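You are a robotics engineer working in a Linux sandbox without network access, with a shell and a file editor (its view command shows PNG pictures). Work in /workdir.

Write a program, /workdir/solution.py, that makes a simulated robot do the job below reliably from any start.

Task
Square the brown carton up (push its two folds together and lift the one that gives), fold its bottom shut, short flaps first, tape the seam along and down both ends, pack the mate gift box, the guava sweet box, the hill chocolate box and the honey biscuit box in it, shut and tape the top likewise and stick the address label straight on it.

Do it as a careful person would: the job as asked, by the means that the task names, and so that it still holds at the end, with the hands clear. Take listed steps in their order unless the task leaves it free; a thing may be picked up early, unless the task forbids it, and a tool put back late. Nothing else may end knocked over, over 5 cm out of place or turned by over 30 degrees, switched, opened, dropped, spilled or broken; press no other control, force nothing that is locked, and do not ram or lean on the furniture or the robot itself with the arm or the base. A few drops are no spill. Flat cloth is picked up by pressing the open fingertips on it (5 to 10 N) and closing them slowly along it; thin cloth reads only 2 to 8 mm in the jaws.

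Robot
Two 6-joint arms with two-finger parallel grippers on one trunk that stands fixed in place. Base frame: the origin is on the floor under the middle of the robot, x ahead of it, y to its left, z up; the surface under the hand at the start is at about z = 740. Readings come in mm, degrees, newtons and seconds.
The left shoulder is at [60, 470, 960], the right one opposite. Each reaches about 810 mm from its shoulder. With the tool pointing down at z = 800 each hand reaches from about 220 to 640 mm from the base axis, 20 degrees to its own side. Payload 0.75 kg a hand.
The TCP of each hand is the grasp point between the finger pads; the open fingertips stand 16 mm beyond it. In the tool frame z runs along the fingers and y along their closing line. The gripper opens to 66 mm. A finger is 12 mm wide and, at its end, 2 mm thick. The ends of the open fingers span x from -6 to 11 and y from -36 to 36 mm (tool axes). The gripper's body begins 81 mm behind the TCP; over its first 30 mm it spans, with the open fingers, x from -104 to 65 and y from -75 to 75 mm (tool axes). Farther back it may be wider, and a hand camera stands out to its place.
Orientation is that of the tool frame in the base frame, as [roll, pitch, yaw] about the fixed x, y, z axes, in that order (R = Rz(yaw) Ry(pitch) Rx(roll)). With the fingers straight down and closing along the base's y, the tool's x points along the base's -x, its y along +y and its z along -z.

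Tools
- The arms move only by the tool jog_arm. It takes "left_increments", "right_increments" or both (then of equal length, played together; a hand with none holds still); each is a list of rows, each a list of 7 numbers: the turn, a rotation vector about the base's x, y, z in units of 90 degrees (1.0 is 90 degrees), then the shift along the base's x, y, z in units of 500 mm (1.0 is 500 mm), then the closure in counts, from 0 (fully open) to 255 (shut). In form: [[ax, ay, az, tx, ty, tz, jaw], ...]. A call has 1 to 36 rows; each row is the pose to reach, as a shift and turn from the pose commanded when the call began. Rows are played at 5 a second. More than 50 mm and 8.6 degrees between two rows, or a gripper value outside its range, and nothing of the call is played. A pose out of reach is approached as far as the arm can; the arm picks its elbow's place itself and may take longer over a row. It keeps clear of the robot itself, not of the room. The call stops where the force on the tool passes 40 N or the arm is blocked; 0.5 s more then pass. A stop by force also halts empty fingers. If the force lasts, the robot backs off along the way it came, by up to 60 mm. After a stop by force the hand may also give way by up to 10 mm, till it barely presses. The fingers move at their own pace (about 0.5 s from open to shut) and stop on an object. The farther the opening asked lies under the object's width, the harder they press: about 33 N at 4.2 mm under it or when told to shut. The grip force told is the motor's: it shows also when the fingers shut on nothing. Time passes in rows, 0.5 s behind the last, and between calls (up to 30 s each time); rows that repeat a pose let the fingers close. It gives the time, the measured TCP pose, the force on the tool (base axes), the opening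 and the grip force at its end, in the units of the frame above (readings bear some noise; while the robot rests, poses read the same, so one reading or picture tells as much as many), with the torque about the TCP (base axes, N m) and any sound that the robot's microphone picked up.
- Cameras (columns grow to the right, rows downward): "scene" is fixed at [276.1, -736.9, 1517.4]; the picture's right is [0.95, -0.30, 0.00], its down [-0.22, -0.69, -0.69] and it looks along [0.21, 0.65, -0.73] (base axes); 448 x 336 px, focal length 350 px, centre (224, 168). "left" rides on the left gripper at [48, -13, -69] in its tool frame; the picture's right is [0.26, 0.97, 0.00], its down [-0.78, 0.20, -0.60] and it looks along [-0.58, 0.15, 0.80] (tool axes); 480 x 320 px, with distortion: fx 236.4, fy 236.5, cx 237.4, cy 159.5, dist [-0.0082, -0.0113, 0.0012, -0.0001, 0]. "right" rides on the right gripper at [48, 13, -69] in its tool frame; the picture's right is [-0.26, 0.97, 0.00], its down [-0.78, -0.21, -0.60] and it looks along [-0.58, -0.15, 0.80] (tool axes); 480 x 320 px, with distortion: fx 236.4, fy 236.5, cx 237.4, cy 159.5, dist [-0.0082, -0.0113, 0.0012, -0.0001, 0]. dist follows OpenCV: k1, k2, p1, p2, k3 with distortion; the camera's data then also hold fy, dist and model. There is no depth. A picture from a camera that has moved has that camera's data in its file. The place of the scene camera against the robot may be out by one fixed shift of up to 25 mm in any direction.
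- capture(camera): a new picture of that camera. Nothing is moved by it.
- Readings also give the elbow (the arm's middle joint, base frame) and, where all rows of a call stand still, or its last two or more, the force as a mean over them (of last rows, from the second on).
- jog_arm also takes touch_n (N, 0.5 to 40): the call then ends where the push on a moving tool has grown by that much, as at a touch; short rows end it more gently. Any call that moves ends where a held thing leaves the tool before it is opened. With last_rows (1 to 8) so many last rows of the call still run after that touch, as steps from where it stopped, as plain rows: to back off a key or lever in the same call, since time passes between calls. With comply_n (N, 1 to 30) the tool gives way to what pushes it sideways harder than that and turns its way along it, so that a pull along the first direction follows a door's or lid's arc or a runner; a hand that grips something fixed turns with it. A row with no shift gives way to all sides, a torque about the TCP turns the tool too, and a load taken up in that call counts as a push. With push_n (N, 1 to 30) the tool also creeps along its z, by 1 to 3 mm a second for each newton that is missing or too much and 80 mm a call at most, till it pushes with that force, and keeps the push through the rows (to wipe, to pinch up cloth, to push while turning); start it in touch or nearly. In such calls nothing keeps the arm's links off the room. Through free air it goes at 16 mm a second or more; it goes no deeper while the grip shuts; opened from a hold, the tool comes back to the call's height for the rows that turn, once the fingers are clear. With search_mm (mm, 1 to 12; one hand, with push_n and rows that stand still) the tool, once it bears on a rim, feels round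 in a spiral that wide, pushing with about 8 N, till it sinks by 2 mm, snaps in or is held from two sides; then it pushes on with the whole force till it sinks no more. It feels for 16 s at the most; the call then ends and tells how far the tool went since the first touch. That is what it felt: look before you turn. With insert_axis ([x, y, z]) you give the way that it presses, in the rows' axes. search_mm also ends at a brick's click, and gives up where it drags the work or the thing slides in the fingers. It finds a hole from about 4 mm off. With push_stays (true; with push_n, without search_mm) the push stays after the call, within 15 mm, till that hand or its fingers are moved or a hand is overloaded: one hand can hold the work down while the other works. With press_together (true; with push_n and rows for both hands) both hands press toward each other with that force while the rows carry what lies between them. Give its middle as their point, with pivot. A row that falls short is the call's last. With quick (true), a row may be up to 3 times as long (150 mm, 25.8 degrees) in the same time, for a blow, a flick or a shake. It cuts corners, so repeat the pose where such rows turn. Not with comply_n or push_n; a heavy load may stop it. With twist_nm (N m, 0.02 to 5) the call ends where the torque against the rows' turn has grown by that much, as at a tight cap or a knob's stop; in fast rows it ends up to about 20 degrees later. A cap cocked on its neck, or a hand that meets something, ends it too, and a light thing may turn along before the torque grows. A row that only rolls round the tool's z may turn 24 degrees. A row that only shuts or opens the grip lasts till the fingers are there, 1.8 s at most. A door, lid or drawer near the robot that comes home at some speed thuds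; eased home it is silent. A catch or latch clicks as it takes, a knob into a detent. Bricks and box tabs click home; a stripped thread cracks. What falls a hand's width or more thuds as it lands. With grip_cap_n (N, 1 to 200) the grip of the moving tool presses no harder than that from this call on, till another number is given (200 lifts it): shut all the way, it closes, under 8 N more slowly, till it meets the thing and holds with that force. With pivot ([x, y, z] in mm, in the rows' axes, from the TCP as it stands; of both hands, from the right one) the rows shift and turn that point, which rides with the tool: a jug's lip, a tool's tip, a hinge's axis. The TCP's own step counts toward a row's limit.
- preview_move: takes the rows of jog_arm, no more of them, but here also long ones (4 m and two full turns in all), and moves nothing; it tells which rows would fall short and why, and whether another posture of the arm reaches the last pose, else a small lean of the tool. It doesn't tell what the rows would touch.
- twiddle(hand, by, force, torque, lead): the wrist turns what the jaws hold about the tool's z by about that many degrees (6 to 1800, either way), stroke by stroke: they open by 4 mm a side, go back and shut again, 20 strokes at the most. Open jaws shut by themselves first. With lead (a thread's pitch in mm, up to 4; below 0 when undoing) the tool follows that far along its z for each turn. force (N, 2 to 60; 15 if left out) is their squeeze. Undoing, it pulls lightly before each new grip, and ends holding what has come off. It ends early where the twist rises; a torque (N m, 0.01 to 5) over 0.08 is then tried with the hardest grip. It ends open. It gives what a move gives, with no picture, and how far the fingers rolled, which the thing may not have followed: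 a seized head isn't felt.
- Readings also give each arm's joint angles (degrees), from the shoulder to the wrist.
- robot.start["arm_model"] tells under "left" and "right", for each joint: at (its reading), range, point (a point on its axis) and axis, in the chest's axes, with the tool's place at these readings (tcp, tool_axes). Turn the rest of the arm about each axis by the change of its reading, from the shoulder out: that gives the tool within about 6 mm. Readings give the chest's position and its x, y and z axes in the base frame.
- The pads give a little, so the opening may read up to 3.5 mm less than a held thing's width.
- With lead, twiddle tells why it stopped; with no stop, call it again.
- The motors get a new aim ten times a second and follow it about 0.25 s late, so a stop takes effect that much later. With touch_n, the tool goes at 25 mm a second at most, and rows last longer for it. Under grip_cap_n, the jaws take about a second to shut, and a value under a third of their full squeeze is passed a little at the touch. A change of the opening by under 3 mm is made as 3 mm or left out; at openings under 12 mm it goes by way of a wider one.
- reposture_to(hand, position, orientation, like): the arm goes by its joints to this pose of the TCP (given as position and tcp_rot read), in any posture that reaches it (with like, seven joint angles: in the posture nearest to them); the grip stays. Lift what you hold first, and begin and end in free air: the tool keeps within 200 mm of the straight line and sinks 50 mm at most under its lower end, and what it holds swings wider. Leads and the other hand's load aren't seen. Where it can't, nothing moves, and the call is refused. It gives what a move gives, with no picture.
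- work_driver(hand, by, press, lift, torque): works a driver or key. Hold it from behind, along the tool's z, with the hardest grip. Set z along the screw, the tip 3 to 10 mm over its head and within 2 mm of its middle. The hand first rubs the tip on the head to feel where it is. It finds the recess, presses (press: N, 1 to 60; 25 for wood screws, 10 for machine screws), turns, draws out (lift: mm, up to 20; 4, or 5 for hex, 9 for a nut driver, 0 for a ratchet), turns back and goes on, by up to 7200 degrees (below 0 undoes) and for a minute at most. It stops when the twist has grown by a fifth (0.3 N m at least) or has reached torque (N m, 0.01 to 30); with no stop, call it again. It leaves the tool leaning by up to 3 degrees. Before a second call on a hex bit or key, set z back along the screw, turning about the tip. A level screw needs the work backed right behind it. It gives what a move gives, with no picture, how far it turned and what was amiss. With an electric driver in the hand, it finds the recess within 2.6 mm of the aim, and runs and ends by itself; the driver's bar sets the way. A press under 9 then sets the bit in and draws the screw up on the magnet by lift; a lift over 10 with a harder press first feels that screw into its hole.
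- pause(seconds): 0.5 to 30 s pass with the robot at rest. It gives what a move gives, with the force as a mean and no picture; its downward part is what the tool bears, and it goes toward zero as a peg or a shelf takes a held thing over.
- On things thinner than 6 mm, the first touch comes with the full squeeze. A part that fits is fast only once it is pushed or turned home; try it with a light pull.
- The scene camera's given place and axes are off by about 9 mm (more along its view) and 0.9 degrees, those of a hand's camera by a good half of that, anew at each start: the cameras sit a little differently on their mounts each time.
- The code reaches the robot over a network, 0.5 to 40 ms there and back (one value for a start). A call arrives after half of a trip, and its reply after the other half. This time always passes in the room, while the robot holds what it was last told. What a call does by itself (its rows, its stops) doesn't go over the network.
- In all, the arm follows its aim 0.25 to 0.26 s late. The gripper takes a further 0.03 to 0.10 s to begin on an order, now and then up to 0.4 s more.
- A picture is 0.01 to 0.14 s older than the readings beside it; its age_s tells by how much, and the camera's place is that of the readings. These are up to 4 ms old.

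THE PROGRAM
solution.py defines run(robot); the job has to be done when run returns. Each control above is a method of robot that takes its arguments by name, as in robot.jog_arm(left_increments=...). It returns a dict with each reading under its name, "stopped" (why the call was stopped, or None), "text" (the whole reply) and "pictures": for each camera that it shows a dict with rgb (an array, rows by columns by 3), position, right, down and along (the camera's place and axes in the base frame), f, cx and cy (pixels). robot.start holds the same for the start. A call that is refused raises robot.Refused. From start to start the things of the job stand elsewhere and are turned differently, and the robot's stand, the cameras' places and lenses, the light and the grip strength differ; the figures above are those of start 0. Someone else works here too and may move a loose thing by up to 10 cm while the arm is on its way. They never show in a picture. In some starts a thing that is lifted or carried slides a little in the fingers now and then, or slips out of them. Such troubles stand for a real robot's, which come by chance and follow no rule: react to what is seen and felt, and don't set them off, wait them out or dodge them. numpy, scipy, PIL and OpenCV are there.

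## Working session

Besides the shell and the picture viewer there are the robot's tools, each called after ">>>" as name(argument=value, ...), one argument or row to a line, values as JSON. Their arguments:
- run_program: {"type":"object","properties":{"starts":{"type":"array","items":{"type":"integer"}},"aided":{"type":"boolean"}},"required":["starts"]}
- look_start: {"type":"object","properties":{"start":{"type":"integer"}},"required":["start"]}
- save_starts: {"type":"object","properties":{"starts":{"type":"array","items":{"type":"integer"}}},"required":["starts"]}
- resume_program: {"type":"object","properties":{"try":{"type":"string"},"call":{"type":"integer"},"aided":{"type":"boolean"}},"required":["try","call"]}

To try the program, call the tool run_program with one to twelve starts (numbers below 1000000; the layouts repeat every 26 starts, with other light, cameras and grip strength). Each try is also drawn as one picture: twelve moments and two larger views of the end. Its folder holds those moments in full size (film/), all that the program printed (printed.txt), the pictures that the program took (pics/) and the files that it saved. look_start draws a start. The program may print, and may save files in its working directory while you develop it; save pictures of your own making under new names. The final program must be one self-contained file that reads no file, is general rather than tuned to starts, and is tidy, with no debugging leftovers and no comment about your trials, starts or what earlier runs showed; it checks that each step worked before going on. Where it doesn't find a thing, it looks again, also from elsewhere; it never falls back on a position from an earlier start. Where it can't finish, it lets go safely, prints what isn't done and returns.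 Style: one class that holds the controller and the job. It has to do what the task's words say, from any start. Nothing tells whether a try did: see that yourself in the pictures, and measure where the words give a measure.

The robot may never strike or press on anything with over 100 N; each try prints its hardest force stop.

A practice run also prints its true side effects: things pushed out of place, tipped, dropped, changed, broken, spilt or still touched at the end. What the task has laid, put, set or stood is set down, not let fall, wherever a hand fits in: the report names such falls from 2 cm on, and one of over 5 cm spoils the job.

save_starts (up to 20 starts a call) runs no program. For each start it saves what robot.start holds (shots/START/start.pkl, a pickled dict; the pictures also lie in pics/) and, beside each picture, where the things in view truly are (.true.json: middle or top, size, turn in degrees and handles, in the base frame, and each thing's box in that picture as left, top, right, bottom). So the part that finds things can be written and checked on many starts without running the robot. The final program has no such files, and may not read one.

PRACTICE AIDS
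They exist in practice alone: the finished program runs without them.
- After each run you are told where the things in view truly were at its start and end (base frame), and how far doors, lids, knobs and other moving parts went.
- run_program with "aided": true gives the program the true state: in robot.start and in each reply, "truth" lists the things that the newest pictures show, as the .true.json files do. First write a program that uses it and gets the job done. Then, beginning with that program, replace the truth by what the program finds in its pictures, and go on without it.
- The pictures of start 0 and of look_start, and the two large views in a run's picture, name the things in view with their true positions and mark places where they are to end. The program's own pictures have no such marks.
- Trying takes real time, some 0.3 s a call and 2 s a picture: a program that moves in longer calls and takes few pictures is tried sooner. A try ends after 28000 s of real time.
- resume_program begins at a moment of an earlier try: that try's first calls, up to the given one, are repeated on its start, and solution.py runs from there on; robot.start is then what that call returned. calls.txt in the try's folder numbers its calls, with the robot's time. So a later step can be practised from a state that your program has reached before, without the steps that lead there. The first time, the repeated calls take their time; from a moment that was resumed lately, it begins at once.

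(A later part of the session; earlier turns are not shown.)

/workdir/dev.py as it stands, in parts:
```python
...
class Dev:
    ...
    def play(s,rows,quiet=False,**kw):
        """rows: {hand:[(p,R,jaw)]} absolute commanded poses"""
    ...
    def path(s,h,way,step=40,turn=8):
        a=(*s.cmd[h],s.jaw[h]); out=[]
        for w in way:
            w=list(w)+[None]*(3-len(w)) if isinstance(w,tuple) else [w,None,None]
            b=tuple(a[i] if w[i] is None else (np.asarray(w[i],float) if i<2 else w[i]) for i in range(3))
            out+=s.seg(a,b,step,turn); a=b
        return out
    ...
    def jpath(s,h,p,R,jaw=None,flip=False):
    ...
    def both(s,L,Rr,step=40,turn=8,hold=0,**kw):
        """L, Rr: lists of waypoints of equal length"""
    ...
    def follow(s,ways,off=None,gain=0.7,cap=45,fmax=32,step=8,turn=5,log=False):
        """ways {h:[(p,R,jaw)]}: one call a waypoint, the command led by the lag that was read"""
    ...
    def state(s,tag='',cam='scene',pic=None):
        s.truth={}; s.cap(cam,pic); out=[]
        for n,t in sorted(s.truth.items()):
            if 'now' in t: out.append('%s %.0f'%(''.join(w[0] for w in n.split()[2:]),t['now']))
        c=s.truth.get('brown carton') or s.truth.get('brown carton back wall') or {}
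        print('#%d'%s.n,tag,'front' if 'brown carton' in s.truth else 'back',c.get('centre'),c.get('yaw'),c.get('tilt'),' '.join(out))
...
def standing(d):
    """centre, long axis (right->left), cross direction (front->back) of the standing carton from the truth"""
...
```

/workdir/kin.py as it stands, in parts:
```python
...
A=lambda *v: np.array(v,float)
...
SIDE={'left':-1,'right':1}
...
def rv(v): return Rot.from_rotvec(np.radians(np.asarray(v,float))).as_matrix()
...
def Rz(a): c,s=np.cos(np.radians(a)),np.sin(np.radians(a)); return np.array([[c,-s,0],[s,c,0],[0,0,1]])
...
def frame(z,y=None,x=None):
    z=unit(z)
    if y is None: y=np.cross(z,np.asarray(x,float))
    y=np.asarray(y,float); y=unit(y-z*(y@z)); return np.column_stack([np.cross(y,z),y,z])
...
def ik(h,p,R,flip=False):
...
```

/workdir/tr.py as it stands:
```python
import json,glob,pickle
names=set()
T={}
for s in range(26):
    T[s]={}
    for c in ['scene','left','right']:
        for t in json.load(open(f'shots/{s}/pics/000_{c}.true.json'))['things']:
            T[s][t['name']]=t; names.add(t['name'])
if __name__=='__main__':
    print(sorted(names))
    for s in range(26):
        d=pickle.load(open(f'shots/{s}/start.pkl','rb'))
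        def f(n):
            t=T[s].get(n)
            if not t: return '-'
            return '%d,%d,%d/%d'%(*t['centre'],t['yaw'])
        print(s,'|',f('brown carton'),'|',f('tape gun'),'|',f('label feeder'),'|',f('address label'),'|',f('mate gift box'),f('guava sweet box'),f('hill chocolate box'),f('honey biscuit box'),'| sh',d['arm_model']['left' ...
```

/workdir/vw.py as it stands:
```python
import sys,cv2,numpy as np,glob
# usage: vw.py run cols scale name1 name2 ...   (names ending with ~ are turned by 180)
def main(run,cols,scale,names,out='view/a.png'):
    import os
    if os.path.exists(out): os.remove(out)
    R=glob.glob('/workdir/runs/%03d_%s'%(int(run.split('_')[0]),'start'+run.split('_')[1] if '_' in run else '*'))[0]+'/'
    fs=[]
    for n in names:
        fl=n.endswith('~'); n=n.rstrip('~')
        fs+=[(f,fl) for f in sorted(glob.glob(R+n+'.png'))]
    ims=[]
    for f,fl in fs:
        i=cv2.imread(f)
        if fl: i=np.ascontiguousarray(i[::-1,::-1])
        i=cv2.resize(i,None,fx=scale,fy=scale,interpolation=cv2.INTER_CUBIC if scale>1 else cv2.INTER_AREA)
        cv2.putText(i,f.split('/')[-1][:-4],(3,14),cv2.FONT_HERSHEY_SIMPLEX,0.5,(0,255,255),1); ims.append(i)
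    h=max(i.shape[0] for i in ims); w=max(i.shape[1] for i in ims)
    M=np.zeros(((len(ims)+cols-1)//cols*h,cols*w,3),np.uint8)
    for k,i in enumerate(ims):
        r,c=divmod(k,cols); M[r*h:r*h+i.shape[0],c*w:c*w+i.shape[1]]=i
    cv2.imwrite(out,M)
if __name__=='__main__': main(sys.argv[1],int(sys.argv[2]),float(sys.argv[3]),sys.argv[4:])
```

>>> resume_program(
  try="041_start13",
  call=71,
  aided=true,
)

```text
start 13: the program ran to its end; ended at 90 s after 11 calls; force stops 0; side effects: none; picture: runs/042_start13/film.png
truly, at the start (base frame, mm): brown carton middle [417.0, -67.0, 742.0], turned -90.0 degrees; mate gift box middle [360.0, 134.0, 760.0], turned 50.0 degrees; brown carton inside top [372.0, -67.0, 828.0], turned -90.0 degrees; guava sweet box middle [309.0, 264.0, 757.0], turned -138.0 degrees; hill chocolate box middle [490.0, 172.0, 753.0], turned -16.0 degrees; honey biscuit box middle [434.0, 314.0, 760.0], turned -30.0 degrees; address label middle [613.0, 115.0, 815.0], turned -76.0 degrees; brown carton left bottom flap middle [327.0, -31.0, 749.0], turned to 0.0 degrees (shut 90.0, open 0.0); brown carton front bottom flap middle [323.0, -66.0, 742.0], turned to 0.0 degrees (shut 90.0, open 0.0); brown carton left wall middle [417.0, -32.0, 749.0], turned to 2.0 degrees (shut 90.0, open 0.0); brown carton left top flap middle [507.0, -32.0, 749.0], turned to 0.0 degrees (shut 90.0, open 0.0); brown carton back bottom flap middle [322.0, -236.0, 752.0], turned to 0.0 degrees (shut 90.0, open 0.0); brown carton front top flap middle [510.0, -68.0, 742.0], turned to 0.0 degrees (shut 90.0, open 0.0); brown carton back wall middle [416.0, -237.0, 752.0], turned to 178.0 degrees (shut 90.0, open 0.0); brown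 carton back top flap middle [509.0, -237.0, 752.0], turned to 0.0 degrees (shut 90.0, open 0.0); label feeder middle [638.0, 121.0, 777.0], turned -76.0 degrees
truly, at the end (base frame, mm): brown carton middle [287.0, -58.0, 876.0], turned -95.0 degrees; mate gift box middle [360.0, 134.0, 760.0], turned 50.0 degrees; brown carton inside top [374.0, -65.0, 921.0], turned -95.0 degrees; guava sweet box middle [309.0, 264.0, 757.0], turned -138.0 degrees; hill chocolate box middle [490.0, 172.0, 753.0], turned -16.0 degrees; honey biscuit box middle [434.0, 314.0, 760.0], turned -30.0 degrees; address label middle [613.0, 115.0, 815.0], turned -76.0 degrees; brown carton left bottom flap middle [379.0, 13.0, 938.0], turned to 70.5 degrees (shut 90.0, open 0.0); brown carton right bottom flap middle [368.0, -151.0, 941.0], turned to 65.4 degrees (shut 90.0, open 0.0); brown carton back bottom flap middle [460.0, -79.0, 970.0], turned to 0.4 degrees (shut 90.0, open 0.0); brown carton front bottom flap middle [286.0, -58.0, 970.0], turned to -1.4 degrees (shut 90.0, open 0.0); brown carton left wall middle [384.0, 53.0, 876.0], turned to 87.7 degrees (shut 90.0, open 0.0); brown carton right wall middle [364.0, -190.0, 876.0], turned to 87.7 degrees (shut 90.0, open 0.0); brown carton back wall middle [460.0, -79.0, 876.0], turned to 92.3 degrees (shut 90.0, open 0.0); brown carton left top flap middle [384.0, 53.0, 787.0], turned to -0.0 degrees (shut 90.0, open 0.0); brown carton right top flap middle [363.0, -190.0, 787.0], turned to -0.0 degrees (shut 90.0, open 0.0)
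truly, parts that move: brown carton left bottom flap turns from 90 (shut) to 0 (open) degrees: 0 at the start, 0 to 128.6 on the way, 70.5 at the end; brown carton front bottom flap turns from 90 (shut) to 0 (open) degrees: 0 at the start, -1.5 to 0 on the way, -1.4 at the end; brown carton left wall turns from 90 (shut) to 0 (open) degrees: 2 at the start, 2 to 90.8 on the way, 87.7 at the end; brown carton left top flap turns from 90 (shut) to 0 (open) degrees: 0 at the start, 0 to 0 on the way, -0 at the end; brown carton back bottom flap turns from 90 (shut) to 0 (open) degrees: 0 at the start, -1.9 to 0.4 on the way, 0.4 at the end; brown carton front top flap turns from 90 (shut) to 0 (open) degrees: 0 at the start, 0 to 1.3 on the way, 1.3 at the end; brown carton back wall turns from 90 (shut) to 0 (open) degrees: 178 at the start, 89.2 to 178 on the way, 92.3 at the end; brown carton back top flap turns from 90 (shut) to 0 (open) degrees: 0 at the start, -0.7 to 7.5 on the way, 1.8 at the end
   #72 l miss [ 3.7 -3.2 -5.5] off [-20.8 -14.    3.6] F [ 8.  -1.   4.6]
   #72 r miss [-0.3  5.1 -5.5] off [-12.2  10.1   3.2] F [ 2.9 -1.3  2.6]
   #73 l miss [-12.4 -11.6  -2.5] off [-12.1  -5.9   5.3] F [ 7.2 -6.5  1.4]
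   #73 r miss [-10.2  14.3   0.7] off [-5.1  0.1  2.6] F [2.7 3.5 4. ]
#74 90 front [280.0, -60.0, 876.0] -94.0 90 bbf -2 btf -1 bw 92 fbf -2 lbf 96 ltf -0 lw 88 rbf 91 rw 88
   #75 l miss [-16.  -12.1   0.3] off [-0.9  2.6  5.1] F [ 5.  -8.5  0.7]
   #75 r miss [-8.3  9.5  3.7] off [ 0.7 -6.5  0.1] F [1.4 4.6 2.7]
   #76 l miss [-10.9  -7.5  -0.2] off [6.7 7.8 5.2] F [  4.  -10.6   0.1]
   #76 r miss [-1.7  2.3  6.1] off [ 1.9 -8.2 -4.2] F [0.1 2.7 4.4]
#77 114 front [285.0, -61.0, 876.0] -94.0 90 bbf -2 bw 92 fbf -2 ftf 1 lbf 116 ltf -0 lw 88 rbf 109 rtf -0
   #78 l miss [-5.1 -3.2 -1.4] off [10.2 10.1  6.2] F [  2.9 -10.7  -0.1]
   #78 r miss [1.1 2.7 6.1] off [  1.1 -10.1  -8.5] F [0.5 3.8 7.7]
   #79 l miss [-4.7 -6.4  6.4] off [13.5 14.5  1.7] F [  4.2 -13.2   1.7]
   #79 r miss [1.3 7.5 9. ] off [  0.2 -15.3 -14.8] F [ 1.   7.1 12.9]
#80 132 front [288.0, -60.0, 876.0] -94.0 90 bbf 0 btf 4 bw 93 fbf -2 lbf 128 ltf -0 lw 87 rbf 120 rtf -0
#82 up front [287.0, -58.0, 876.0] -95.0 90 bbf 0 bw 92 fbf -1 lbf 70 ltf -0 lw 88 rbf 65 rtf -0 rw 88
```

```bash
cd /workdir; cat >> dev.py <<'EOF'
def wipe(H,out,side,a,w=66,r=66,tau=0,gam=0,back=0,dz=0,ds=0):
    """outer pad on a flap (hinge middle H) folded by a; hand leans outward by tau, toward side by gam"""
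    a,tau,gam=np.radians([a,tau,gam]); f=Z*np.cos(a)-out*np.sin(a); nn=out*np.cos(a)+Z*np.sin(a)
    z=(-Z*np.cos(gam)-side*np.sin(gam))*np.cos(tau)-out*np.sin(tau)
    R=frame(z,x=-side*np.cos(gam)+Z*np.sin(gam)); y=R[:,1]*np.sign(R[:,1]@out)
    return (H+Z*dz+ds*side+r*f+2*nn-w/2*y-R@A(0,0,16+back),R,255*(1-w/66) if w>4 else 255)
EOF
cat > solution.py <<'EOF'
import sys; sys.path.insert(0,'/workdir')
from dev import *
def run(robot):
    d=Dev(robot,(42,82))
    c,n=A(373.5,-68.5,927),Rz(-5)@X; l=np.cross(Z,n)
    def P(h,a,w,**k):
        out=SIDE[h]*n
        return wipe(c+87*out,out,-SIDE[h]*l,a,w,gam=48,ds=5,**k)
    d.play({h:d.jpath(h,*P(h,-15,50,back=90,dz=20)) for h in SIDE},quiet=True)
    d.both(*[[P(h,-15,50,back=40),P(h,-15,50)] for h in SIDE],step=20,quiet=True); d.state('in',pic='a0')
    off=None
    for k,seq in enumerate([((-4,40),(6,36),(14,36)),((24,36),(34,36)),((46,36),(60,36)),((75,34),(90,30))]):
        off=d.follow({h:[P(h,a,w,tau=max(0,a)/6,r=62) for a,w in seq] for h in SIDE},off,log=k>0,gain=0.5); d.state('%d'%seq[-1][0],pic='a%d'%(k+1))
        if not off: break
EOF
python3 dry.py 13 42 82
```

```text
calls 16 time 13 pics 5
```

>>> resume_program(
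  try="042_start13",
  call=82,
  aided=true,
)

```text
start 13: the program ran to its end; ended at 103 s after 13 calls; force stops 0; side effects: parcel back bottom is still touched; parcel front bottom is still touched; picture: runs/043_start13/film.png
truly, at the start (base frame, mm): brown carton middle [417.0, -67.0, 742.0], turned -90.0 degrees; mate gift box middle [360.0, 134.0, 760.0], turned 50.0 degrees; brown carton inside top [372.0, -67.0, 828.0], turned -90.0 degrees; guava sweet box middle [309.0, 264.0, 757.0], turned -138.0 degrees; hill chocolate box middle [490.0, 172.0, 753.0], turned -16.0 degrees; honey biscuit box middle [434.0, 314.0, 760.0], turned -30.0 degrees; address label middle [613.0, 115.0, 815.0], turned -76.0 degrees; brown carton left bottom flap middle [327.0, -31.0, 749.0], turned to 0.0 degrees (shut 90.0, open 0.0); brown carton front bottom flap middle [323.0, -66.0, 742.0], turned to 0.0 degrees (shut 90.0, open 0.0); brown carton left wall middle [417.0, -32.0, 749.0], turned to 2.0 degrees (shut 90.0, open 0.0); brown carton left top flap middle [507.0, -32.0, 749.0], turned to 0.0 degrees (shut 90.0, open 0.0); brown carton back bottom flap middle [322.0, -236.0, 752.0], turned to 0.0 degrees (shut 90.0, open 0.0); brown carton front top flap middle [510.0, -68.0, 742.0], turned to 0.0 degrees (shut 90.0, open 0.0); brown carton back wall middle [416.0, -237.0, 752.0], turned to 178.0 degrees (shut 90.0, open 0.0); brown carton back top flap middle [509.0, -237.0, 752.0], turned to 0.0 degrees (shut 90.0, open 0.0); label feeder middle [638.0, 121.0, 777.0], turned -76.0 degrees
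truly, at the end (base frame, mm): brown carton middle [281.0, -81.0, 876.0], turned -96.0 degrees; mate gift box middle [360.0, 134.0, 760.0], turned 50.0 degrees; guava sweet box middle [309.0, 264.0, 757.0], turned -138.0 degrees; hill chocolate box middle [490.0, 172.0, 753.0], turned -16.0 degrees; honey biscuit box middle [434.0, 314.0, 760.0], turned -30.0 degrees; address label middle [613.0, 115.0, 815.0], turned -76.0 degrees; brown carton front bottom flap middle [284.0, -81.0, 970.0], turned to 4.6 degrees (shut 90.0, open 0.0); brown carton back bottom flap middle [449.0, -99.0, 970.0], turned to 5.5 degrees (shut 90.0, open 0.0); brown carton right bottom flap middle [358.0, -172.0, 941.0], turned to 65.6 degrees (shut 90.0, open 0.0); brown carton left bottom flap middle [375.0, -9.0, 938.0], turned to 70.4 degrees (shut 90.0, open 0.0); brown carton back wall middle [453.0, -99.0, 876.0], turned to 90.1 degrees (shut 90.0, open 0.0); brown carton right wall middle [354.0, -211.0, 876.0], turned to 89.9 degrees (shut 90.0, open 0.0); brown carton left wall middle [380.0, 31.0, 876.0], turned to 89.9 degrees (shut 90.0, open 0.0); brown carton front top flap middle [282.0, -81.0, 783.0], turned to 1.9 degrees (shut 90.0, open 0.0); brown carton back top flap middle [452.0, -99.0, 783.0], turned to 1.7 degrees (shut 90.0, open 0.0); brown carton left top flap middle [380.0, 31.0, 787.0], turned to -0.0 degrees (shut 90.0, open 0.0)
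truly, parts that move: brown carton left bottom flap turns from 90 (shut) to 0 (open) degrees: 0 at the start, 0 to 128.6 on the way, 70.4 at the end; brown carton front bottom flap turns from 90 (shut) to 0 (open) degrees: 0 at the start, -1.5 to 6.2 on the way, 4.6 at the end; brown carton left wall turns from 90 (shut) to 0 (open) degrees: 2 at the start, 2 to 89.9 on the way, 89.9 at the end; brown carton left top flap turns from 90 (shut) to 0 (open) degrees: 0 at the start, 0 to 0 on the way, -0 at the end; brown carton back bottom flap turns from 90 (shut) to 0 (open) degrees: 0 at the start, -1.9 to 5.5 on the way, 5.5 at the end; brown carton front top flap turns from 90 (shut) to 0 (open) degrees: 0 at the start, -0.1 to 5 on the way, 1.9 at the end; brown carton back wall turns from 90 (shut) to 0 (open) degrees: 178 at the start, 90.1 to 178 on the way, 90.1 at the end; brown carton back top flap turns from 90 (shut) to 0 (open) degrees: 0 at the start, -0.7 to 7.5 on the way, 1.7 at the end
#85 in front [287.0, -58.0, 876.0] -95.0 90 bbf 0 btf 2 bw 92 fbf -1 ftf 0 lbf 70 ltf -0 lw 88 rbf 65 rw 88
#89 14 front [285.0, -61.0, 876.0] -97.0 89 bbf 4 btf 1 bw 91 fbf 5 ftf 0 lbf 70 lw 89 rbf 65 rtf -0 rw 89
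   #90 l miss [-16.9  -6.    2.5] off [17.5  5.3  1.8] F [-11.5   9.8   2.3]
   #90 r miss [14.8 -9.7  0.1] off [-14.8   5.5  10.5] F [14.5  3.4 -1.1]
   #91 l miss [-24.9 -12.2   7.1] off [29.9 11.4 -1.8] F [-17.8  12.    5.6]
   #91 r miss [ 23.2 -16.3   2.3] off [-26.4  13.7   9.3] F [20.2  0.  -0.5]
#92 34 front [285.0, -70.0, 876.0] -98.0 89 bbf 5 btf 1 bw 90 fbf 6 ftf 1 lbf 70 lw 90 rbf 66 rw 90
   #93 l miss [-34.8 -18.1  12.7] off [40.8 17.6 -7. ] F [-20.9  12.   13.3]
   #93 r miss [ 30.6 -19.9   7.8] off [-38.9  22.    5.1] F [25.6 -2.7  1.4]
  STOP stopped in row 4 (right hand): the arm was blocked (hand on something outside); the commanded pose is now the measured one
   #94 l miss [-49.8 -25.5  19.1] off [ 39.8  18.4 -10. ] F [ 1.4 -2.7 -0.4]
   #94 r miss [ 40.7 -21.3  18.5] off [-39.3  21.7  -2.8] F [ 1.1  0.5 -0.1]
   follow ended
#95 60 front [281.0, -81.0, 876.0] -96.0 90 bbf 6 btf 2 bw 90 fbf 5 ftf 2 lbf 70 ltf -0 lw 90 rbf 66 rw 90
```

```bash
cd /workdir; cat >> dev.py <<'EOF'
def corner(H,o,s,rho,w,dz=0,ds=0,do=0,gam=55,skew=12,d=44):
    """the jaws round the end of a long flap (hinge middle H, outward o), the inner finger on the short flap at end s"""
    g=np.radians(gam); R=frame(-s*np.sin(g)-Z*np.cos(g),x=-Z)
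    R=rv(np.cross(o,Z)*rho)@rv(np.cross(s,o)*skew)@R
    sg=np.sign(R[:,1]@(rv(np.cross(o,Z)*rho)@o))
    Q=H+(122+ds)*s+(do-3)*o+Z*(dz-2+(2+0.2*d)*np.sin(np.radians(rho)))
    return Q-R@A(6+0.325*d,-sg*w/2,16-d),R,255*(1-w/66)
EOF
cat > solution.py <<'EOF'
import sys; sys.path.insert(0,'/workdir')
from dev import *
def run(robot):
    d=Dev(robot,(42,82))
    c,n=A(373.5,-68.5,927),Rz(-5)@X; l=np.cross(Z,n)
    def P(h,rho,w,**k):
        out=SIDE[h]*n
        return corner(c+87*out,out,-SIDE[h]*l,rho,w,**k)
    d.play({h:d.jpath(h,*P(h,0,66,dz=110,ds=50,do=-25)) for h in SIDE},quiet=True)
    d.both(*[[P(h,0,66,dz=60,ds=15,do=-25),P(h,0,66,dz=45,do=-25)] for h in SIDE],step=20,quiet=True); d.state('in',pic='a0')
    d.both(*[[P(h,0,50,dz=-8,do=-18)] for h in SIDE],step=15); d.state('down',pic='a1')
    for k,(rho,w) in enumerate(((16,20),(35,20),(55,20),(75,20),(90,18))):
        d.both(*[[P(h,rho,w,dz=-8)] for h in SIDE],step=15,turn=5); d.state('%d'%rho,pic='a%d'%(k+2))
    d.both(*[[P(h,80,24,dz=5,ds=30),P(h,70,40,dz=10,ds=80)] for h in SIDE],step=15,turn=5); d.state('out',pic='a7')
EOF
python3 dry.py 13 42 82
```

```text
DRY: out of reach in call 10 right [ 451. -162.  928.] [  27.   14.  122.  113.   31. -198.]
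DRY: out of reach in call 12 right [ 450. -162.  930.] [  30.   15.  128.  145.   39. -243.]
DRY: out of reach in call 14 right [ 449. -162.  929.] [  31.   19.  131.  157.   52. -266.]
DRY: out of reach in call 16 right [ 447. -240.  957.] [  16.    6.  133.  119.   41. -221.]
calls 17 time 15 pics 8
```

```bash
cd /workdir; cat > /tmp/t.py <<'EOF'
import sys; sys.path.insert(0,'/workdir')
from dev import *
for cy,yaw in ((-68,-5),(0,0)):
  c,n=A(373.5,cy,927),Rz(yaw)@X; l=np.cross(Z,n)
  for h in SIDE:
    for sg in (1,-1):
      for cam in (1,-1):
        out=sg*n; Q=[]
        for rho in (0,30,60,90):
            p,R,j=corner(c+87*out,out,-SIDE[h]*l,rho,20)
            if cam<0: R=R@Rz(180)
            q=ik(h,p,R); Q.append(None if q is None else np.round(q[2:]).astype(int))
        print(cy,h,'back' if sg>0 else 'front','down' if cam>0 else 'up',*Q)
EOF
python3 /tmp/t.py
```

```text
-68 left back down [ 60  58  67 -94] [  80   63   43 -125] [ 95 103  25 173] [103 154  38 101]
-68 left back up [60 58 67 86] [80 63 43 55] [ 95 103  25  -7] [103 154  38 -79]
-68 left front down [ 118   95   24 -114] [106  72  47 -71] [ 96  73  69 -49] [ 89  81  85 -31]
-68 left front up [118  95  24  66] [106  72  47 109] [ 96  73  69 131] [ 89  81  85 149]
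-68 right back down [  97   64   63 -113] [ 111   76   41 -145] [123 120  31 152] [131 157  50  95]
-68 right back up [97 64 63 67] [111  76  41  35] [123 120  31 -28] [131 157  50 -85]
-68 right front down [ 142  111   25 -130] [132  79  46 -83] [124  76  68 -62] [119  80  85 -46]
-68 right front up [142 111  25  50] [132  79  46  97] [124  76  68 118] [119  80  85 134]
0 left back down [  82   62   63 -105] [  97   71   40 -137] [111 115  27 159] [118 157  44  97]
0 left back up [82 62 63 75] [97 71 40 43] [111 115  27 -21] [118 157  44 -83]
0 left front down [ 131  106   24 -124] [121  77  46 -78] [112  75  67 -56] [106  81  85 -39]
0 left front up [131 106  24  56] [121  77  46 102] [112  75  67 124] [106  81  85 141]
0 right back down [  82   62   63 -105] [  97   71   40 -137] [111 115  27 159] [118 157  44  97]
0 right back up [82 62 63 75] [97 71 40 43] [111 115  27 -21] [118 157  44 -83]
0 right front down [ 131  106   24 -124] [121  77  46 -78] [112  75  67 -56] [106  81  85 -39]
0 right front up [131 106  24  56] [121  77  46 102] [112  75  67 124] [106  81  85 141]
```

```bash
cd /workdir; sed -i 's/out=SIDE\[h\]\*n/out=-n/' solution.py; python3 dry.py 13 42 82
```

```text
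calls 17 time 15 pics 8
```

>>> resume_program(
  try="042_start13",
  call=82,
  aided=true,
)

```text
start 13: the program ran to its end; ended at 105 s after 17 calls; force stops 3, the hardest at 52 N; side effects: parcel front bottom is still touched; parcel back bottom is still touched; parcel right bottom is still touched; picture: runs/044_start13/film.png
truly, at the start (base frame, mm): brown carton middle [417.0, -67.0, 742.0], turned -90.0 degrees; mate gift box middle [360.0, 134.0, 760.0], turned 50.0 degrees; brown carton inside top [372.0, -67.0, 828.0], turned -90.0 degrees; guava sweet box middle [309.0, 264.0, 757.0], turned -138.0 degrees; hill chocolate box middle [490.0, 172.0, 753.0], turned -16.0 degrees; honey biscuit box middle [434.0, 314.0, 760.0], turned -30.0 degrees; address label middle [613.0, 115.0, 815.0], turned -76.0 degrees; brown carton left bottom flap middle [327.0, -31.0, 749.0], turned to 0.0 degrees (shut 90.0, open 0.0); brown carton front bottom flap middle [323.0, -66.0, 742.0], turned to 0.0 degrees (shut 90.0, open 0.0); brown carton left wall middle [417.0, -32.0, 749.0], turned to 2.0 degrees (shut 90.0, open 0.0); brown carton left top flap middle [507.0, -32.0, 749.0], turned to 0.0 degrees (shut 90.0, open 0.0); brown carton back bottom flap middle [322.0, -236.0, 752.0], turned to 0.0 degrees (shut 90.0, open 0.0); brown carton front top flap middle [510.0, -68.0, 742.0], turned to 0.0 degrees (shut 90.0, open 0.0); brown carton back wall middle [416.0, -237.0, 752.0], turned to 178.0 degrees (shut 90.0, open 0.0); brown carton back top flap middle [509.0, -237.0, 752.0], turned to 0.0 degrees (shut 90.0, open 0.0); label feeder middle [638.0, 121.0, 777.0], turned -76.0 degrees
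truly, at the end (base frame, mm): brown carton middle [257.0, -55.0, 889.0], turned -95.0 degrees; mate gift box middle [360.0, 134.0, 760.0], turned 50.0 degrees; guava sweet box middle [309.0, 264.0, 757.0], turned -138.0 degrees; hill chocolate box middle [490.0, 172.0, 753.0], turned -16.0 degrees; honey biscuit box middle [434.0, 314.0, 760.0], turned -30.0 degrees; address label middle [613.0, 115.0, 815.0], turned -76.0 degrees; brown carton front bottom flap middle [290.0, -57.0, 972.0], turned to 34.9 degrees (shut 90.0, open 0.0); brown carton left bottom flap middle [351.0, 15.0, 915.0], turned to 107.1 degrees (shut 90.0, open 0.0); brown carton right bottom flap middle [341.0, -146.0, 915.0], turned to 106.3 degrees (shut 90.0, open 0.0); brown carton left wall middle [353.0, 56.0, 881.0], turned to 87.7 degrees (shut 90.0, open 0.0); brown carton right wall middle [333.0, -186.0, 881.0], turned to 87.7 degrees (shut 90.0, open 0.0); brown carton back bottom flap middle [437.0, -76.0, 966.0], turned to 0.4 degrees (shut 90.0, open 0.0); brown carton front top flap middle [248.0, -54.0, 795.0], turned to 0.5 degrees (shut 90.0, open 0.0); brown carton left top flap middle [344.0, 57.0, 791.0], turned to 0.7 degrees (shut 90.0, open 0.0); brown carton right top flap middle [324.0, -186.0, 791.0], turned to -0.7 degrees (shut 90.0, open 0.0); brown carton back wall middle [429.0, -75.0, 872.0], turned to 92.3 degrees (shut 90.0, open 0.0)
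truly, parts that move: brown carton left bottom flap turns from 90 (shut) to 0 (open) degrees: 0 at the start, 0 to 109 on the way, 107.1 at the end; brown carton front bottom flap turns from 90 (shut) to 0 (open) degrees: 0 at the start, -1.4 to 48.3 on the way, 34.9 at the end; brown carton left wall turns from 90 (shut) to 0 (open) degrees: 2 at the start, 2 to 87.7 on the way, 87.7 at the end; brown carton left top flap turns from 90 (shut) to 0 (open) degrees: 0 at the start, 0 to 0.7 on the way, 0.7 at the end; brown carton back bottom flap turns from 90 (shut) to 0 (open) degrees: 0 at the start, 0 to 0.4 on the way, 0.4 at the end; brown carton front top flap turns from 90 (shut) to 0 (open) degrees: 0 at the start, 0 to 8 on the way, 0.5 at the end; brown carton back wall turns from 90 (shut) to 0 (open) degrees: 178 at the start, 92.3 to 178 on the way, 92.3 at the end; brown carton back top flap turns from 90 (shut) to 0 (open) degrees: 0 at the start, 0 to 0 on the way, 0 at the end
[292.2  20.9 930.6] e [-2.8 -3.9  9.4] [-1.6  0.1 -1. ] F [-2.4 -1.3  4.1] w 20.0 q [ 49  17 111  80  37 -89]
#88  r p [ 278.4 -138.6  930.7] e [-1.6  8.1  9.5] [ 2.4 -0.3  1.7] F [-3.3  0.8  8. ] w 19.1 q [  39    0  136   91   37 -104]
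#89 16 front [280.0, -57.0, 876.0] -95.0 90 bbf 0 fbf -1 ftf 5 lbf 109 ltf -0 lw 88 rbf 107 rtf -0 rw 88
#90  l p [297.1  18.8 940.2] e [ 1.6 -5.9 15.1] [-2.9 -0.5  0.5] F [-1.6 -4.2  8.2] w 19.3 q [ 45  21 104  75  51 -70]
#90  r p [ 278.9 -138.6  938.3] e [-1.6  8.2 13.2] [ 2.7 -1.2  1.6] F [-4.6 -0.9 13.4] w 20.0 q [ 34   4 130  80  51 -83]
#91 35 front [279.0, -57.0, 876.0] -95.0 90 bbf 0 fbf 16 ftf 6 lbf 102 ltf -0 lw 88 rbf 102 rtf -0 rw 88
#92  l p [300.9  17.8 948.1] e [ 4.6 -6.9 19.8] [-3.3 -0.4  1.4] F [-0.1 -3.1 11.9] w 17.9 q [ 42  27  97  76  65 -55]
#92  r p [ 281.5 -138.7  944.5] e [ 0.2  8.2 16.2] [ 3.4 -1.   0.5] F [-7.2 -2.9 17.3] w 18.2 q [ 30  11 125  78  66 -68]
#93 55 front [275.0, -57.0, 876.0] -95.0 90 bbf 0 bw 92 fbf 35 lbf 94 ltf -0 lw 88 rbf 97 rtf -0 rw 88
  STOP stopped in row 5 (right hand): the force on the tool passed its limit at 41 N (the readings are from after the stop); the commanded pose is now the measured one
#94  l p [305.4  15.7 952.3] e [0. 0. 0.] [0. 0. 0.] F [ 1.9 -2.9  5.9] w 19.6 q [ 40  32  92  77  74 -42]
#94  r p [ 286.1 -138.3  947.8] e [0. 0. 0.] [0. 0. 0.] F [ 0.8 -0.6  5.5] w 19.8 q [ 28  16 120  77  74 -55]
#95 75 front [275.0, -57.0, 877.0] -95.0 90 bbf 0 fbf 46 ftf 0 lbf 108 ltf -0 lw 88 rbf 90 rtf -0 rw 88
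  STOP stopped in row 5 (right hand): the force on the tool passed its limit at 52 N (the readings are from after the stop); the commanded pose is now the measured one
#96  l p [305.2  15.9 963.7] e [0. 0. 0.] [0. 0. 0.] F [-1.3  0.3  7. ] w 16.8 q [ 40  32  90  78  78 -36]
#96  r p [ 285.8 -138.5  959. ] e [0. 0. 0.] [0. 0. 0.] F [-0.7  0.2  5.4] w 17.2 q [ 27  16 119  77  78 -49]
#97 90 front [267.0, -56.0, 891.0] -95.0 96 bbf 0 fbf 48 ftf 0 lbf 107 ltf -0 lw 88 rbf 96 rtf -0 rw 88
  STOP stopped in row 4 (left hand): the force on the tool passed its limit at 50 N (the readings are from after the stop); the commanded pose is now the measured one
#98  l p [292.6  15.5 972.5] e [0. 0. 0.] [0. 0. 0.] F [-3.8  3.6  4.7] w 38.9 q [ 41  30  92  80  78 -37]
#98  r p [ 274.1 -135.5  968.9] e [0. 0. 0.] [0. 0. 0.] F [-1.8  2.9  5. ] w 39.8 q [ 28  15 120  79  79 -50]
#99 out front [257.0, -55.0, 889.0] -95.0 95 bbf 0 fbf 35 ftf 0 lbf 107 ltf 1 lw 88 rbf 106 rtf -1 rw 88
```

```bash
cd /workdir; head -12 runs/044_start13/printed.txt; python3 vw.py 44 3 1.2 a0 a1 a3 a4 a5 a7
```

```text
#85 in front [287.0, -58.0, 876.0] -95.0 90 bbf 0 bw 92 ftf 0 lbf 70 ltf -0 lw 88 rbf 65 rtf -0 rw 88
#86  l p [299.4  19.7 926.3] e [ 1.6 -1.7  8.7] [-1.   0.3 -1.2] F [ 1.  -0.5  3.5] w 49.9 q [  52   15  116   94   27 -114]
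#86  r p [ 286.3 -139.2  925.3] e [3.  4.7 7.7] [ 1.2 -0.2  1.5] F [0.1 1.  4.4] w 49.9 q [  43   -2  140  111   28 -132]
#87 down front [287.0, -58.0, 876.0] -95.0 90 bbf 0 fbf -1 ftf 0 lbf 108 ltf -0 lw 88 rbf 111 rtf -0 rw 88
#88  l p [292.2  20.9 930.6] e [-2.8 -3.9  9.4] [-1.6  0.1 -1. ] F [-2.4 -1.3  4.1] w 20.0 q [ 49  17 111  80  37 -89]
#88  r p [ 278.4 -138.6  930.7] e [-1.6  8.1  9.5] [ 2.4 -0.3  1.7] F [-3.3  0.8  8. ] w 19.1 q [  39    0  136   91   37 -104]
#89 16 front [280.0, -57.0, 876.0] -95.0 90 bbf 0 fbf -1 ftf 5 lbf 109 ltf -0 lw 88 rbf 107 rtf -0 rw 88
#90  l p [297.1  18.8 940.2] e [ 1.6 -5.9 15.1] [-2.9 -0.5  0.5] F [-1.6 -4.2  8.2] w 19.3 q [ 45  21 104  75  51 -70]
#90  r p [ 278.9 -138.6  938.3] e [-1.6  8.2 13.2] [ 2.7 -1.2  1.6] F [-4.6 -0.9 13.4] w 20.0 q [ 34   4 130  80  51 -83]
#91 35 front [279.0, -57.0, 876.0] -95.0 90 bbf 0 fbf 16 ftf 6 lbf 102 ltf -0 lw 88 rbf 102 rtf -0 rw 88
#92  l p [300.9  17.8 948.1] e [ 4.6 -6.9 19.8] [-3.3 -0.4  1.4] F [-0.1 -3.1 11.9] w 17.9 q [ 42  27  97  76  65 -55]
#92  r p [ 281.5 -138.7  944.5] e [ 0.2  8.2 16.2] [ 3.4 -1.   0.5] F [-7.2 -2.9 17.3] w 18.2 q [ 30  11 125  78  66 -68]
```

View /workdir/view/a.png

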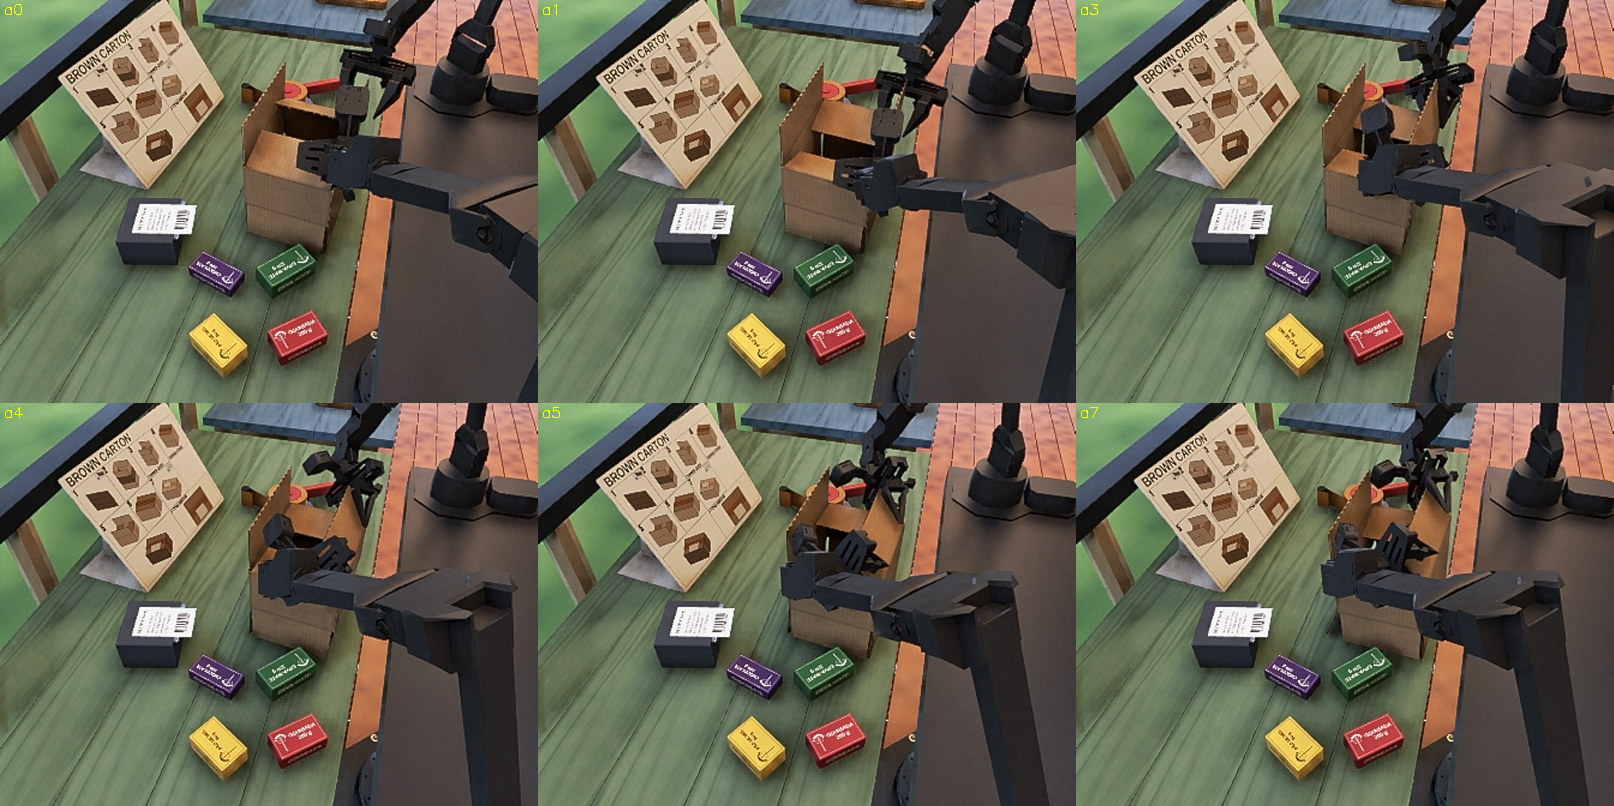

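```bash
cd /workdir; sed -i 's/(2+0.2\*d)\*np.sin/(2+0.5*(d-ds))*np.sin/' dev.py; cat > solution.py <<'EOF'
import sys; sys.path.insert(0,'/workdir')
from dev import *
def run(robot):
    d=Dev(robot,(44,87))
    c,n=A(373.5,-68.5,927),Rz(-5)@X; l=np.cross(Z,n)
    def P(h,rho,w,**k):
        return corner(c-87*n,-n,-SIDE[h]*l,rho,w,**k)
    for k,(rho,w,ds) in enumerate(((16,20,0),(45,18,4),(60,14,12),(72,11,18))):
        d.both(*[[P(h,rho,w,dz=-8,ds=ds,do=-5)] for h in SIDE],step=15,turn=5,quiet=k<2); d.state('%d'%rho,pic='a%d'%(k+2))
    d.both(*[[P(h,50,30,dz=0,ds=25,do=-8),P(h,45,40,dz=0,ds=80,do=-12),P(h,30,40,dz=60,ds=100)] for h in SIDE],step=15,turn=5,quiet=True); d.state('out',pic='a7')
    c,l,n=standing(d); n=np.cross(l,Z); c=c+927*Z; print(c,l)
    def P(h,a,w,**k):
        out=SIDE[h]*n
        return wipe(c+87*out,out,-SIDE[h]*l,a,w,gam=48,ds=5,**k)
    d.play({h:d.jpath(h,*P(h,-15 if h=='right' else 5,60,back=150,dz=20)) for h in SIDE},quiet=True)
    d.both(*[[P(h,-15 if h=='right' else 5,60,back=b) for b in (70,0)] for h in SIDE],step=20,quiet=True); d.state('in',pic='b0')
    off=None
    for k,seq in enumerate([((5,50),(15,44),(25,40)),((35,36),(46,36)),((60,36),(75,34)),((90,30),)]):
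        off=d.follow({h:[P(h,max(a,15) if h=='left' else a,w,tau=max(0,a)/6,r=62) for a,w in seq] for h in SIDE},off,log=k>0,gain=0.5,fmax=26); d.state('%d'%seq[-1][0],pic='b%d'%(k+1))
        if not off: break
EOF
python3 dry.py 13 44 87
```

```text
calls 25 time 23 pics 10
```

>>> resume_program(
  try="044_start13",
  call=87,
  aided=true,
)

```text
start 13: the program ran to its end; ended at 119 s after 22 calls; force stops 0; side effects: parcel back bottom is still touched; parcel front bottom is still touched; picture: runs/045_start13/film.png
truly, at the start (base frame, mm): brown carton middle [417.0, -67.0, 742.0], turned -90.0 degrees; mate gift box middle [360.0, 134.0, 760.0], turned 50.0 degrees; brown carton inside top [372.0, -67.0, 828.0], turned -90.0 degrees; guava sweet box middle [309.0, 264.0, 757.0], turned -138.0 degrees; hill chocolate box middle [490.0, 172.0, 753.0], turned -16.0 degrees; honey biscuit box middle [434.0, 314.0, 760.0], turned -30.0 degrees; address label middle [613.0, 115.0, 815.0], turned -76.0 degrees; brown carton left bottom flap middle [327.0, -31.0, 749.0], turned to 0.0 degrees (shut 90.0, open 0.0); brown carton front bottom flap middle [323.0, -66.0, 742.0], turned to 0.0 degrees (shut 90.0, open 0.0); brown carton left wall middle [417.0, -32.0, 749.0], turned to 2.0 degrees (shut 90.0, open 0.0); brown carton left top flap middle [507.0, -32.0, 749.0], turned to 0.0 degrees (shut 90.0, open 0.0); brown carton back bottom flap middle [322.0, -236.0, 752.0], turned to 0.0 degrees (shut 90.0, open 0.0); brown carton front top flap middle [510.0, -68.0, 742.0], turned to 0.0 degrees (shut 90.0, open 0.0); brown carton back wall middle [416.0, -237.0, 752.0], turned to 178.0 degrees (shut 90.0, open 0.0);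 brown carton back top flap middle [509.0, -237.0, 752.0], turned to 0.0 degrees (shut 90.0, open 0.0); label feeder middle [638.0, 121.0, 777.0], turned -76.0 degrees
truly, at the end (base frame, mm): brown carton middle [272.0, -62.0, 876.0], turned -94.0 degrees; mate gift box middle [360.0, 134.0, 760.0], turned 50.0 degrees; brown carton inside top [359.0, -69.0, 921.0], turned -94.0 degrees; guava sweet box middle [309.0, 264.0, 757.0], turned -138.0 degrees; hill chocolate box middle [490.0, 172.0, 753.0], turned -16.0 degrees; honey biscuit box middle [434.0, 314.0, 760.0], turned -30.0 degrees; address label middle [613.0, 115.0, 815.0], turned -76.0 degrees; brown carton back bottom flap middle [443.0, -81.0, 970.0], turned to 1.8 degrees (shut 90.0, open 0.0); brown carton front bottom flap middle [289.0, -63.0, 967.0], turned to 22.4 degrees (shut 90.0, open 0.0); brown carton left bottom flap middle [363.0, 7.0, 925.0], turned to 88.1 degrees (shut 90.0, open 0.0); brown carton right bottom flap middle [354.0, -151.0, 932.0], turned to 78.3 degrees (shut 90.0, open 0.0); brown carton back wall middle [445.0, -81.0, 876.0], turned to 92.1 degrees (shut 90.0, open 0.0); brown carton left wall middle [368.0, 50.0, 876.0], turned to 87.9 degrees (shut 90.0, open 0.0); brown carton right wall middle [350.0, -193.0, 876.0], turned to 87.9 degrees (shut 90.0, open 0.0); brown carton back top flap middle [442.0, -81.0, 783.0], turned to 3.2 degrees (shut 90.0, open 0.0); brown carton front top flap middle [275.0, -62.0, 783.0], turned to 3.2 degrees (shut 90.0, open 0.0)
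truly, parts that move: brown carton left bottom flap turns from 90 (shut) to 0 (open) degrees: 0 at the start, 0 to 109.2 on the way, 88.1 at the end; brown carton front bottom flap turns from 90 (shut) to 0 (open) degrees: 0 at the start, -1.4 to 48.2 on the way, 22.4 at the end; brown carton left wall turns from 90 (shut) to 0 (open) degrees: 2 at the start, 2 to 87.9 on the way, 87.9 at the end; brown carton left top flap turns from 90 (shut) to 0 (open) degrees: 0 at the start, 0 to 0.1 on the way, 0.1 at the end; brown carton back bottom flap turns from 90 (shut) to 0 (open) degrees: 0 at the start, 0 to 1.8 on the way, 1.8 at the end; brown carton front top flap turns from 90 (shut) to 0 (open) degrees: 0 at the start, -0.6 to 6 on the way, 3.2 at the end; brown carton back wall turns from 90 (shut) to 0 (open) degrees: 178 at the start, 92.1 to 178 on the way, 92.1 at the end; brown carton back top flap turns from 90 (shut) to 0 (open) degrees: 0 at the start, 0 to 3.2 on the way, 3.2 at the end
#89 16 front [284.0, -58.0, 876.0] -95.0 90 bbf 0 fbf -1 ftf 2 lbf 109 ltf -0 lw 88 rbf 108 rtf -0 rw 88
#91 45 front [278.0, -57.0, 876.0] -94.0 90 bbf 0 fbf 27 ftf 5 lbf 98 ltf -0 lw 88 rbf 95 rtf -0 rw 88
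#92  l p [299.9  27.1 948.3] e [-4.2 -9.6 15.7] [-3.3 -0.3  0.1] F [-2.3 -3.   9.3] w 13.3 q [ 40  28  97  75  70 -52]
#92  r p [ 282.2 -146.4  944. ] e [-4.7 13.6 11.4] [ 3.3 -0.4  1. ] F [-3.2  8.9  8.5] w 13.1 q [ 28  13 124  77  70 -65]
#93 60 front [272.0, -56.0, 876.0] -93.0 90 bbf 0 bw 92 fbf 42 lbf 90 ltf -0 lw 88 rbf 88 rtf -0 rw 88
#94  l p [300.5  25.  955.1] e [ -4.6 -17.9  25.4] [-3.6 -3.5  0.4] F [ -3.8 -13.6  18.5] w 12.4 q [ 40  30  94  77  75 -45]
#94  r p [ 284.8 -148.   949.8] e [-1.9 18.3 20.1] [ 1.9 -4.6  1.4] F [-5.6 15.1 32.4] w 11.0 q [ 26  15 121  76  75 -58]
#95 72 front [268.0, -58.0, 884.0] -93.0 93 bbf 0 fbf 48 ftf 1 lbf 108 ltf -0 lw 88 rbf 92 rtf -0 rw 88
#97 out front [286.0, -46.0, 876.0] -93.0 90 bbf 0 fbf 20 ftf -1 lbf 88 ltf 0 lw 88 rbf 78 rtf 0 rw 88
[372.2 -53.5 927. ] [0. 1. 0.]
#100 in front [286.0, -46.0, 876.0] -93.0 90 bbf 0 btf 1 bw 92 fbf 20 ftf -1 lbf 88 lw 88 rbf 78 rw 88
#104 25 front [277.0, -49.0, 876.0] -94.0 88 bbf 1 btf 1 bw 92 fbf 21 ftf 0 lbf 88 lw 88 rbf 78 rw 88
   #105 l miss [-23.5  -9.5   3. ] off [21.6 10.9  1.8] F [-8. -1.  5.]
   #105 r miss [ 19.2 -12.7   1.9] off [-20.5   8.2   9.9] F [17.1  3.9  0.3]
   #106 l miss [-31.7 -12.7   9.5] off [37.4 17.2 -2.9] F [-18.3  11.8   9.4]
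   #106 r miss [ 25.5 -16.8   3.7] off [-33.2  16.6   8. ] F [17.7  0.6 -1.4]
#107 46 front [272.0, -55.0, 876.0] -96.0 90 bbf 2 btf 1 bw 92 fbf 22 ftf 5 lbf 88 lw 88 rbf 78 rw 88
   #108 l miss [-37.5 -19.4  20.7] off [39.7 19.  -9.4] F [-27.6  17.2  19.9]
   #108 r miss [ 34.3 -18.6  14.7] off [-40.   20.6   0.5] F [30.9 -0.4  6.7]
   follow ended
#109 75 front [272.0, -62.0, 876.0] -94.0 90 bbf 2 btf 3 bw 92 fbf 22 ftf 3 lbf 88 lw 88 rbf 78 rw 88
```

```bash
cd /workdir; cat > solution.py <<'EOF'
import sys; sys.path.insert(0,'/workdir')
from dev import *
def run(robot):
    d=Dev(robot,(45,97))
    c,l,n=standing(d) if 0 else (A(372.2,-53.5,0),Rz(-3)@Y,0); n=np.cross(l,Z); c=c+927*Z
    def P(h,a,r=66,tau=28,do=0,w=0,**k):
        out=SIDE[h]*n
        return wipe(c+(89+do)*out,out,-SIDE[h]*l,a,w,r=r,gam=48,tau=tau,**k)
    d.play({'left':d.jpath('left',*P('left',0,do=10,back=60)),'right':d.jpath('right',*P('right',0,r=-8,do=20,back=100))},quiet=True)
    d.both([P('left',5)],[P('right',0,r=-8,do=8)],step=20,quiet=True); d.state('in',pic='b0')
    off=None
    for k,seq in enumerate([(20,30,40),(52,64),(78,90)]):
        off=d.follow({'left':[P('left',a,tau=max(10,28-a/3)) for a in seq],'right':[P('right',0,r=-8) for a in seq]},off,log=True,gain=0.5,fmax=26); d.state('%d'%seq[-1],pic='b%d'%(k+1))
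        if not off: return
    d.both([P('left',50,do=15),P('left',0,do=25),P('left',0,r=-8,do=8)],[P('right',0,r=0,do=25),P('right',0,do=25),P('right',0,do=8)],step=25,quiet=True); d.state('in',pic='b4')
    off=None
    for k,seq in enumerate([(5,15,25),(38,50),(64,78),(90,)]):
        off=d.follow({'right':[P('right',a,tau=max(10,28-a/3)) for a in seq],'left':[P('left',0,r=-8) for a in seq]},off,log=True,gain=0.5,fmax=26); d.state('%d'%seq[-1],pic='b%d'%(k+5))
        if not off: return
EOF
python3 dry.py 13 45 97
```

```text
  UNREACHABLE right [ 533.4 -138.2  987.5] None
calls 0 time 0 pics 0Traceback (most recent call last):
  File "/workdir/dry.py", line 48, in <module>
    with contextlib.redirect_stdout(buf): runpy.run_path('/workdir/solution.py')['run'](m)
                                          ~~~~~~~~~~~~~~~~~~~~~~~~~~~~~~~~~~~~~~~~~~~~~^^^
  File "/workdir/solution.py", line 9, in run
    d.play({'left':d.jpath('left',*P('left',0,do=10,back=60)),'right':d.jpath('right',*P('right',0,r=-8,do=20,back=100))},quiet=True)
                                                                      ~~~~~~~^^^^^^^^^^^^^^^^^^^^^^^^^^^^^^^^^^^^^^^^^^^
  File "/workdir/dev.py", line 88, in jpath
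    P=[fk(h,q0+(q1-q0)*k/n) for k in range(0,n+1)]
                ~~^~~
TypeError: unsupported operand type(s) for -: 'NoneType' and 'float'
```

```bash
cd /workdir; sed -i "s/P('right',0,r=-8,do=20,back=100)/P('right',0,r=40,do=30,ds=120)/; s/d.both(\[P('left',5)\],\[P('right',0,r=-8,do=8)\]/d.both([P('left',0,do=5),P('left',5)],[P('right',0,r=0,do=20,ds=40),P('right',0,r=-8,do=8)]/" solution.py; sed -i "s/P('right',0,r=0,do=25),P('right',0,do=25),P('right',0,do=8)/P('right',0,r=0,do=15),P('right',0,do=12),P('right',0,do=8)/; s/gam=48/gam=48 if h=='left' else 55/" solution.py; python3 dry.py 13 45 97
```

```text
DRY: out of reach in call 4 left [ 299.  -39. 1000.] [  65.   13.   99.    2.   16. -200.]
DRY: out of reach in call 5 left [310. -39. 995.] [  62.   15.   97.   19.   19. -218.]
DRY: out of reach in call 6 left [321. -39. 989.] [  59.   17.   95.   30.   22. -231.]
DRY: out of reach in call 8 left [332. -40. 980.] [  56.   20.   92.   39.   27. -241.]
DRY: out of reach in call 9 left [340. -40. 968.] [  55.   21.   92.   43.   27. -245.]
DRY: out of reach in call 11 left [345. -40. 953.] [  55.   23.   92.   46.   26. -249.]
DRY: out of reach in call 12 left [347. -40. 940.] [  54.   25.   93.   49.   25. -253.]
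DRY: out of reach in call 14 left [323. -40. 967.] [  62.   18.   99.    9.   12. -209.]
calls 27 time 25 pics 9
```

```bash
cd /workdir; python3 - <<'EOF'
s=open('dev.py').read()
s=s.replace("def wipe(H,out,side,a,w=66,r=66,tau=0,gam=0,back=0,dz=0,ds=0):","def wipe(H,out,side,a,w=66,r=66,tau=0,gam=0,back=0,dz=0,ds=0,x=None):")
s=s.replace("R=frame(z,x=-side*np.cos(gam)+Z*np.sin(gam));","R=frame(z,x=-side*np.cos(gam)+Z*np.sin(gam) if x is None else x);")
open('dev.py','w').write(s)
s=open('solution.py').read()
s=s.replace("        return wipe(","        if h=='left': return wipe(c+(93+do)*out,out,l,a,w,r=r,gam=25,tau=tau*0.7,x=-n,**k)\n        return wipe(")
open('solution.py','w').write(s)
EOF
python3 dry.py 13 45 97
```

```text
calls 27 time 23 pics 9
```

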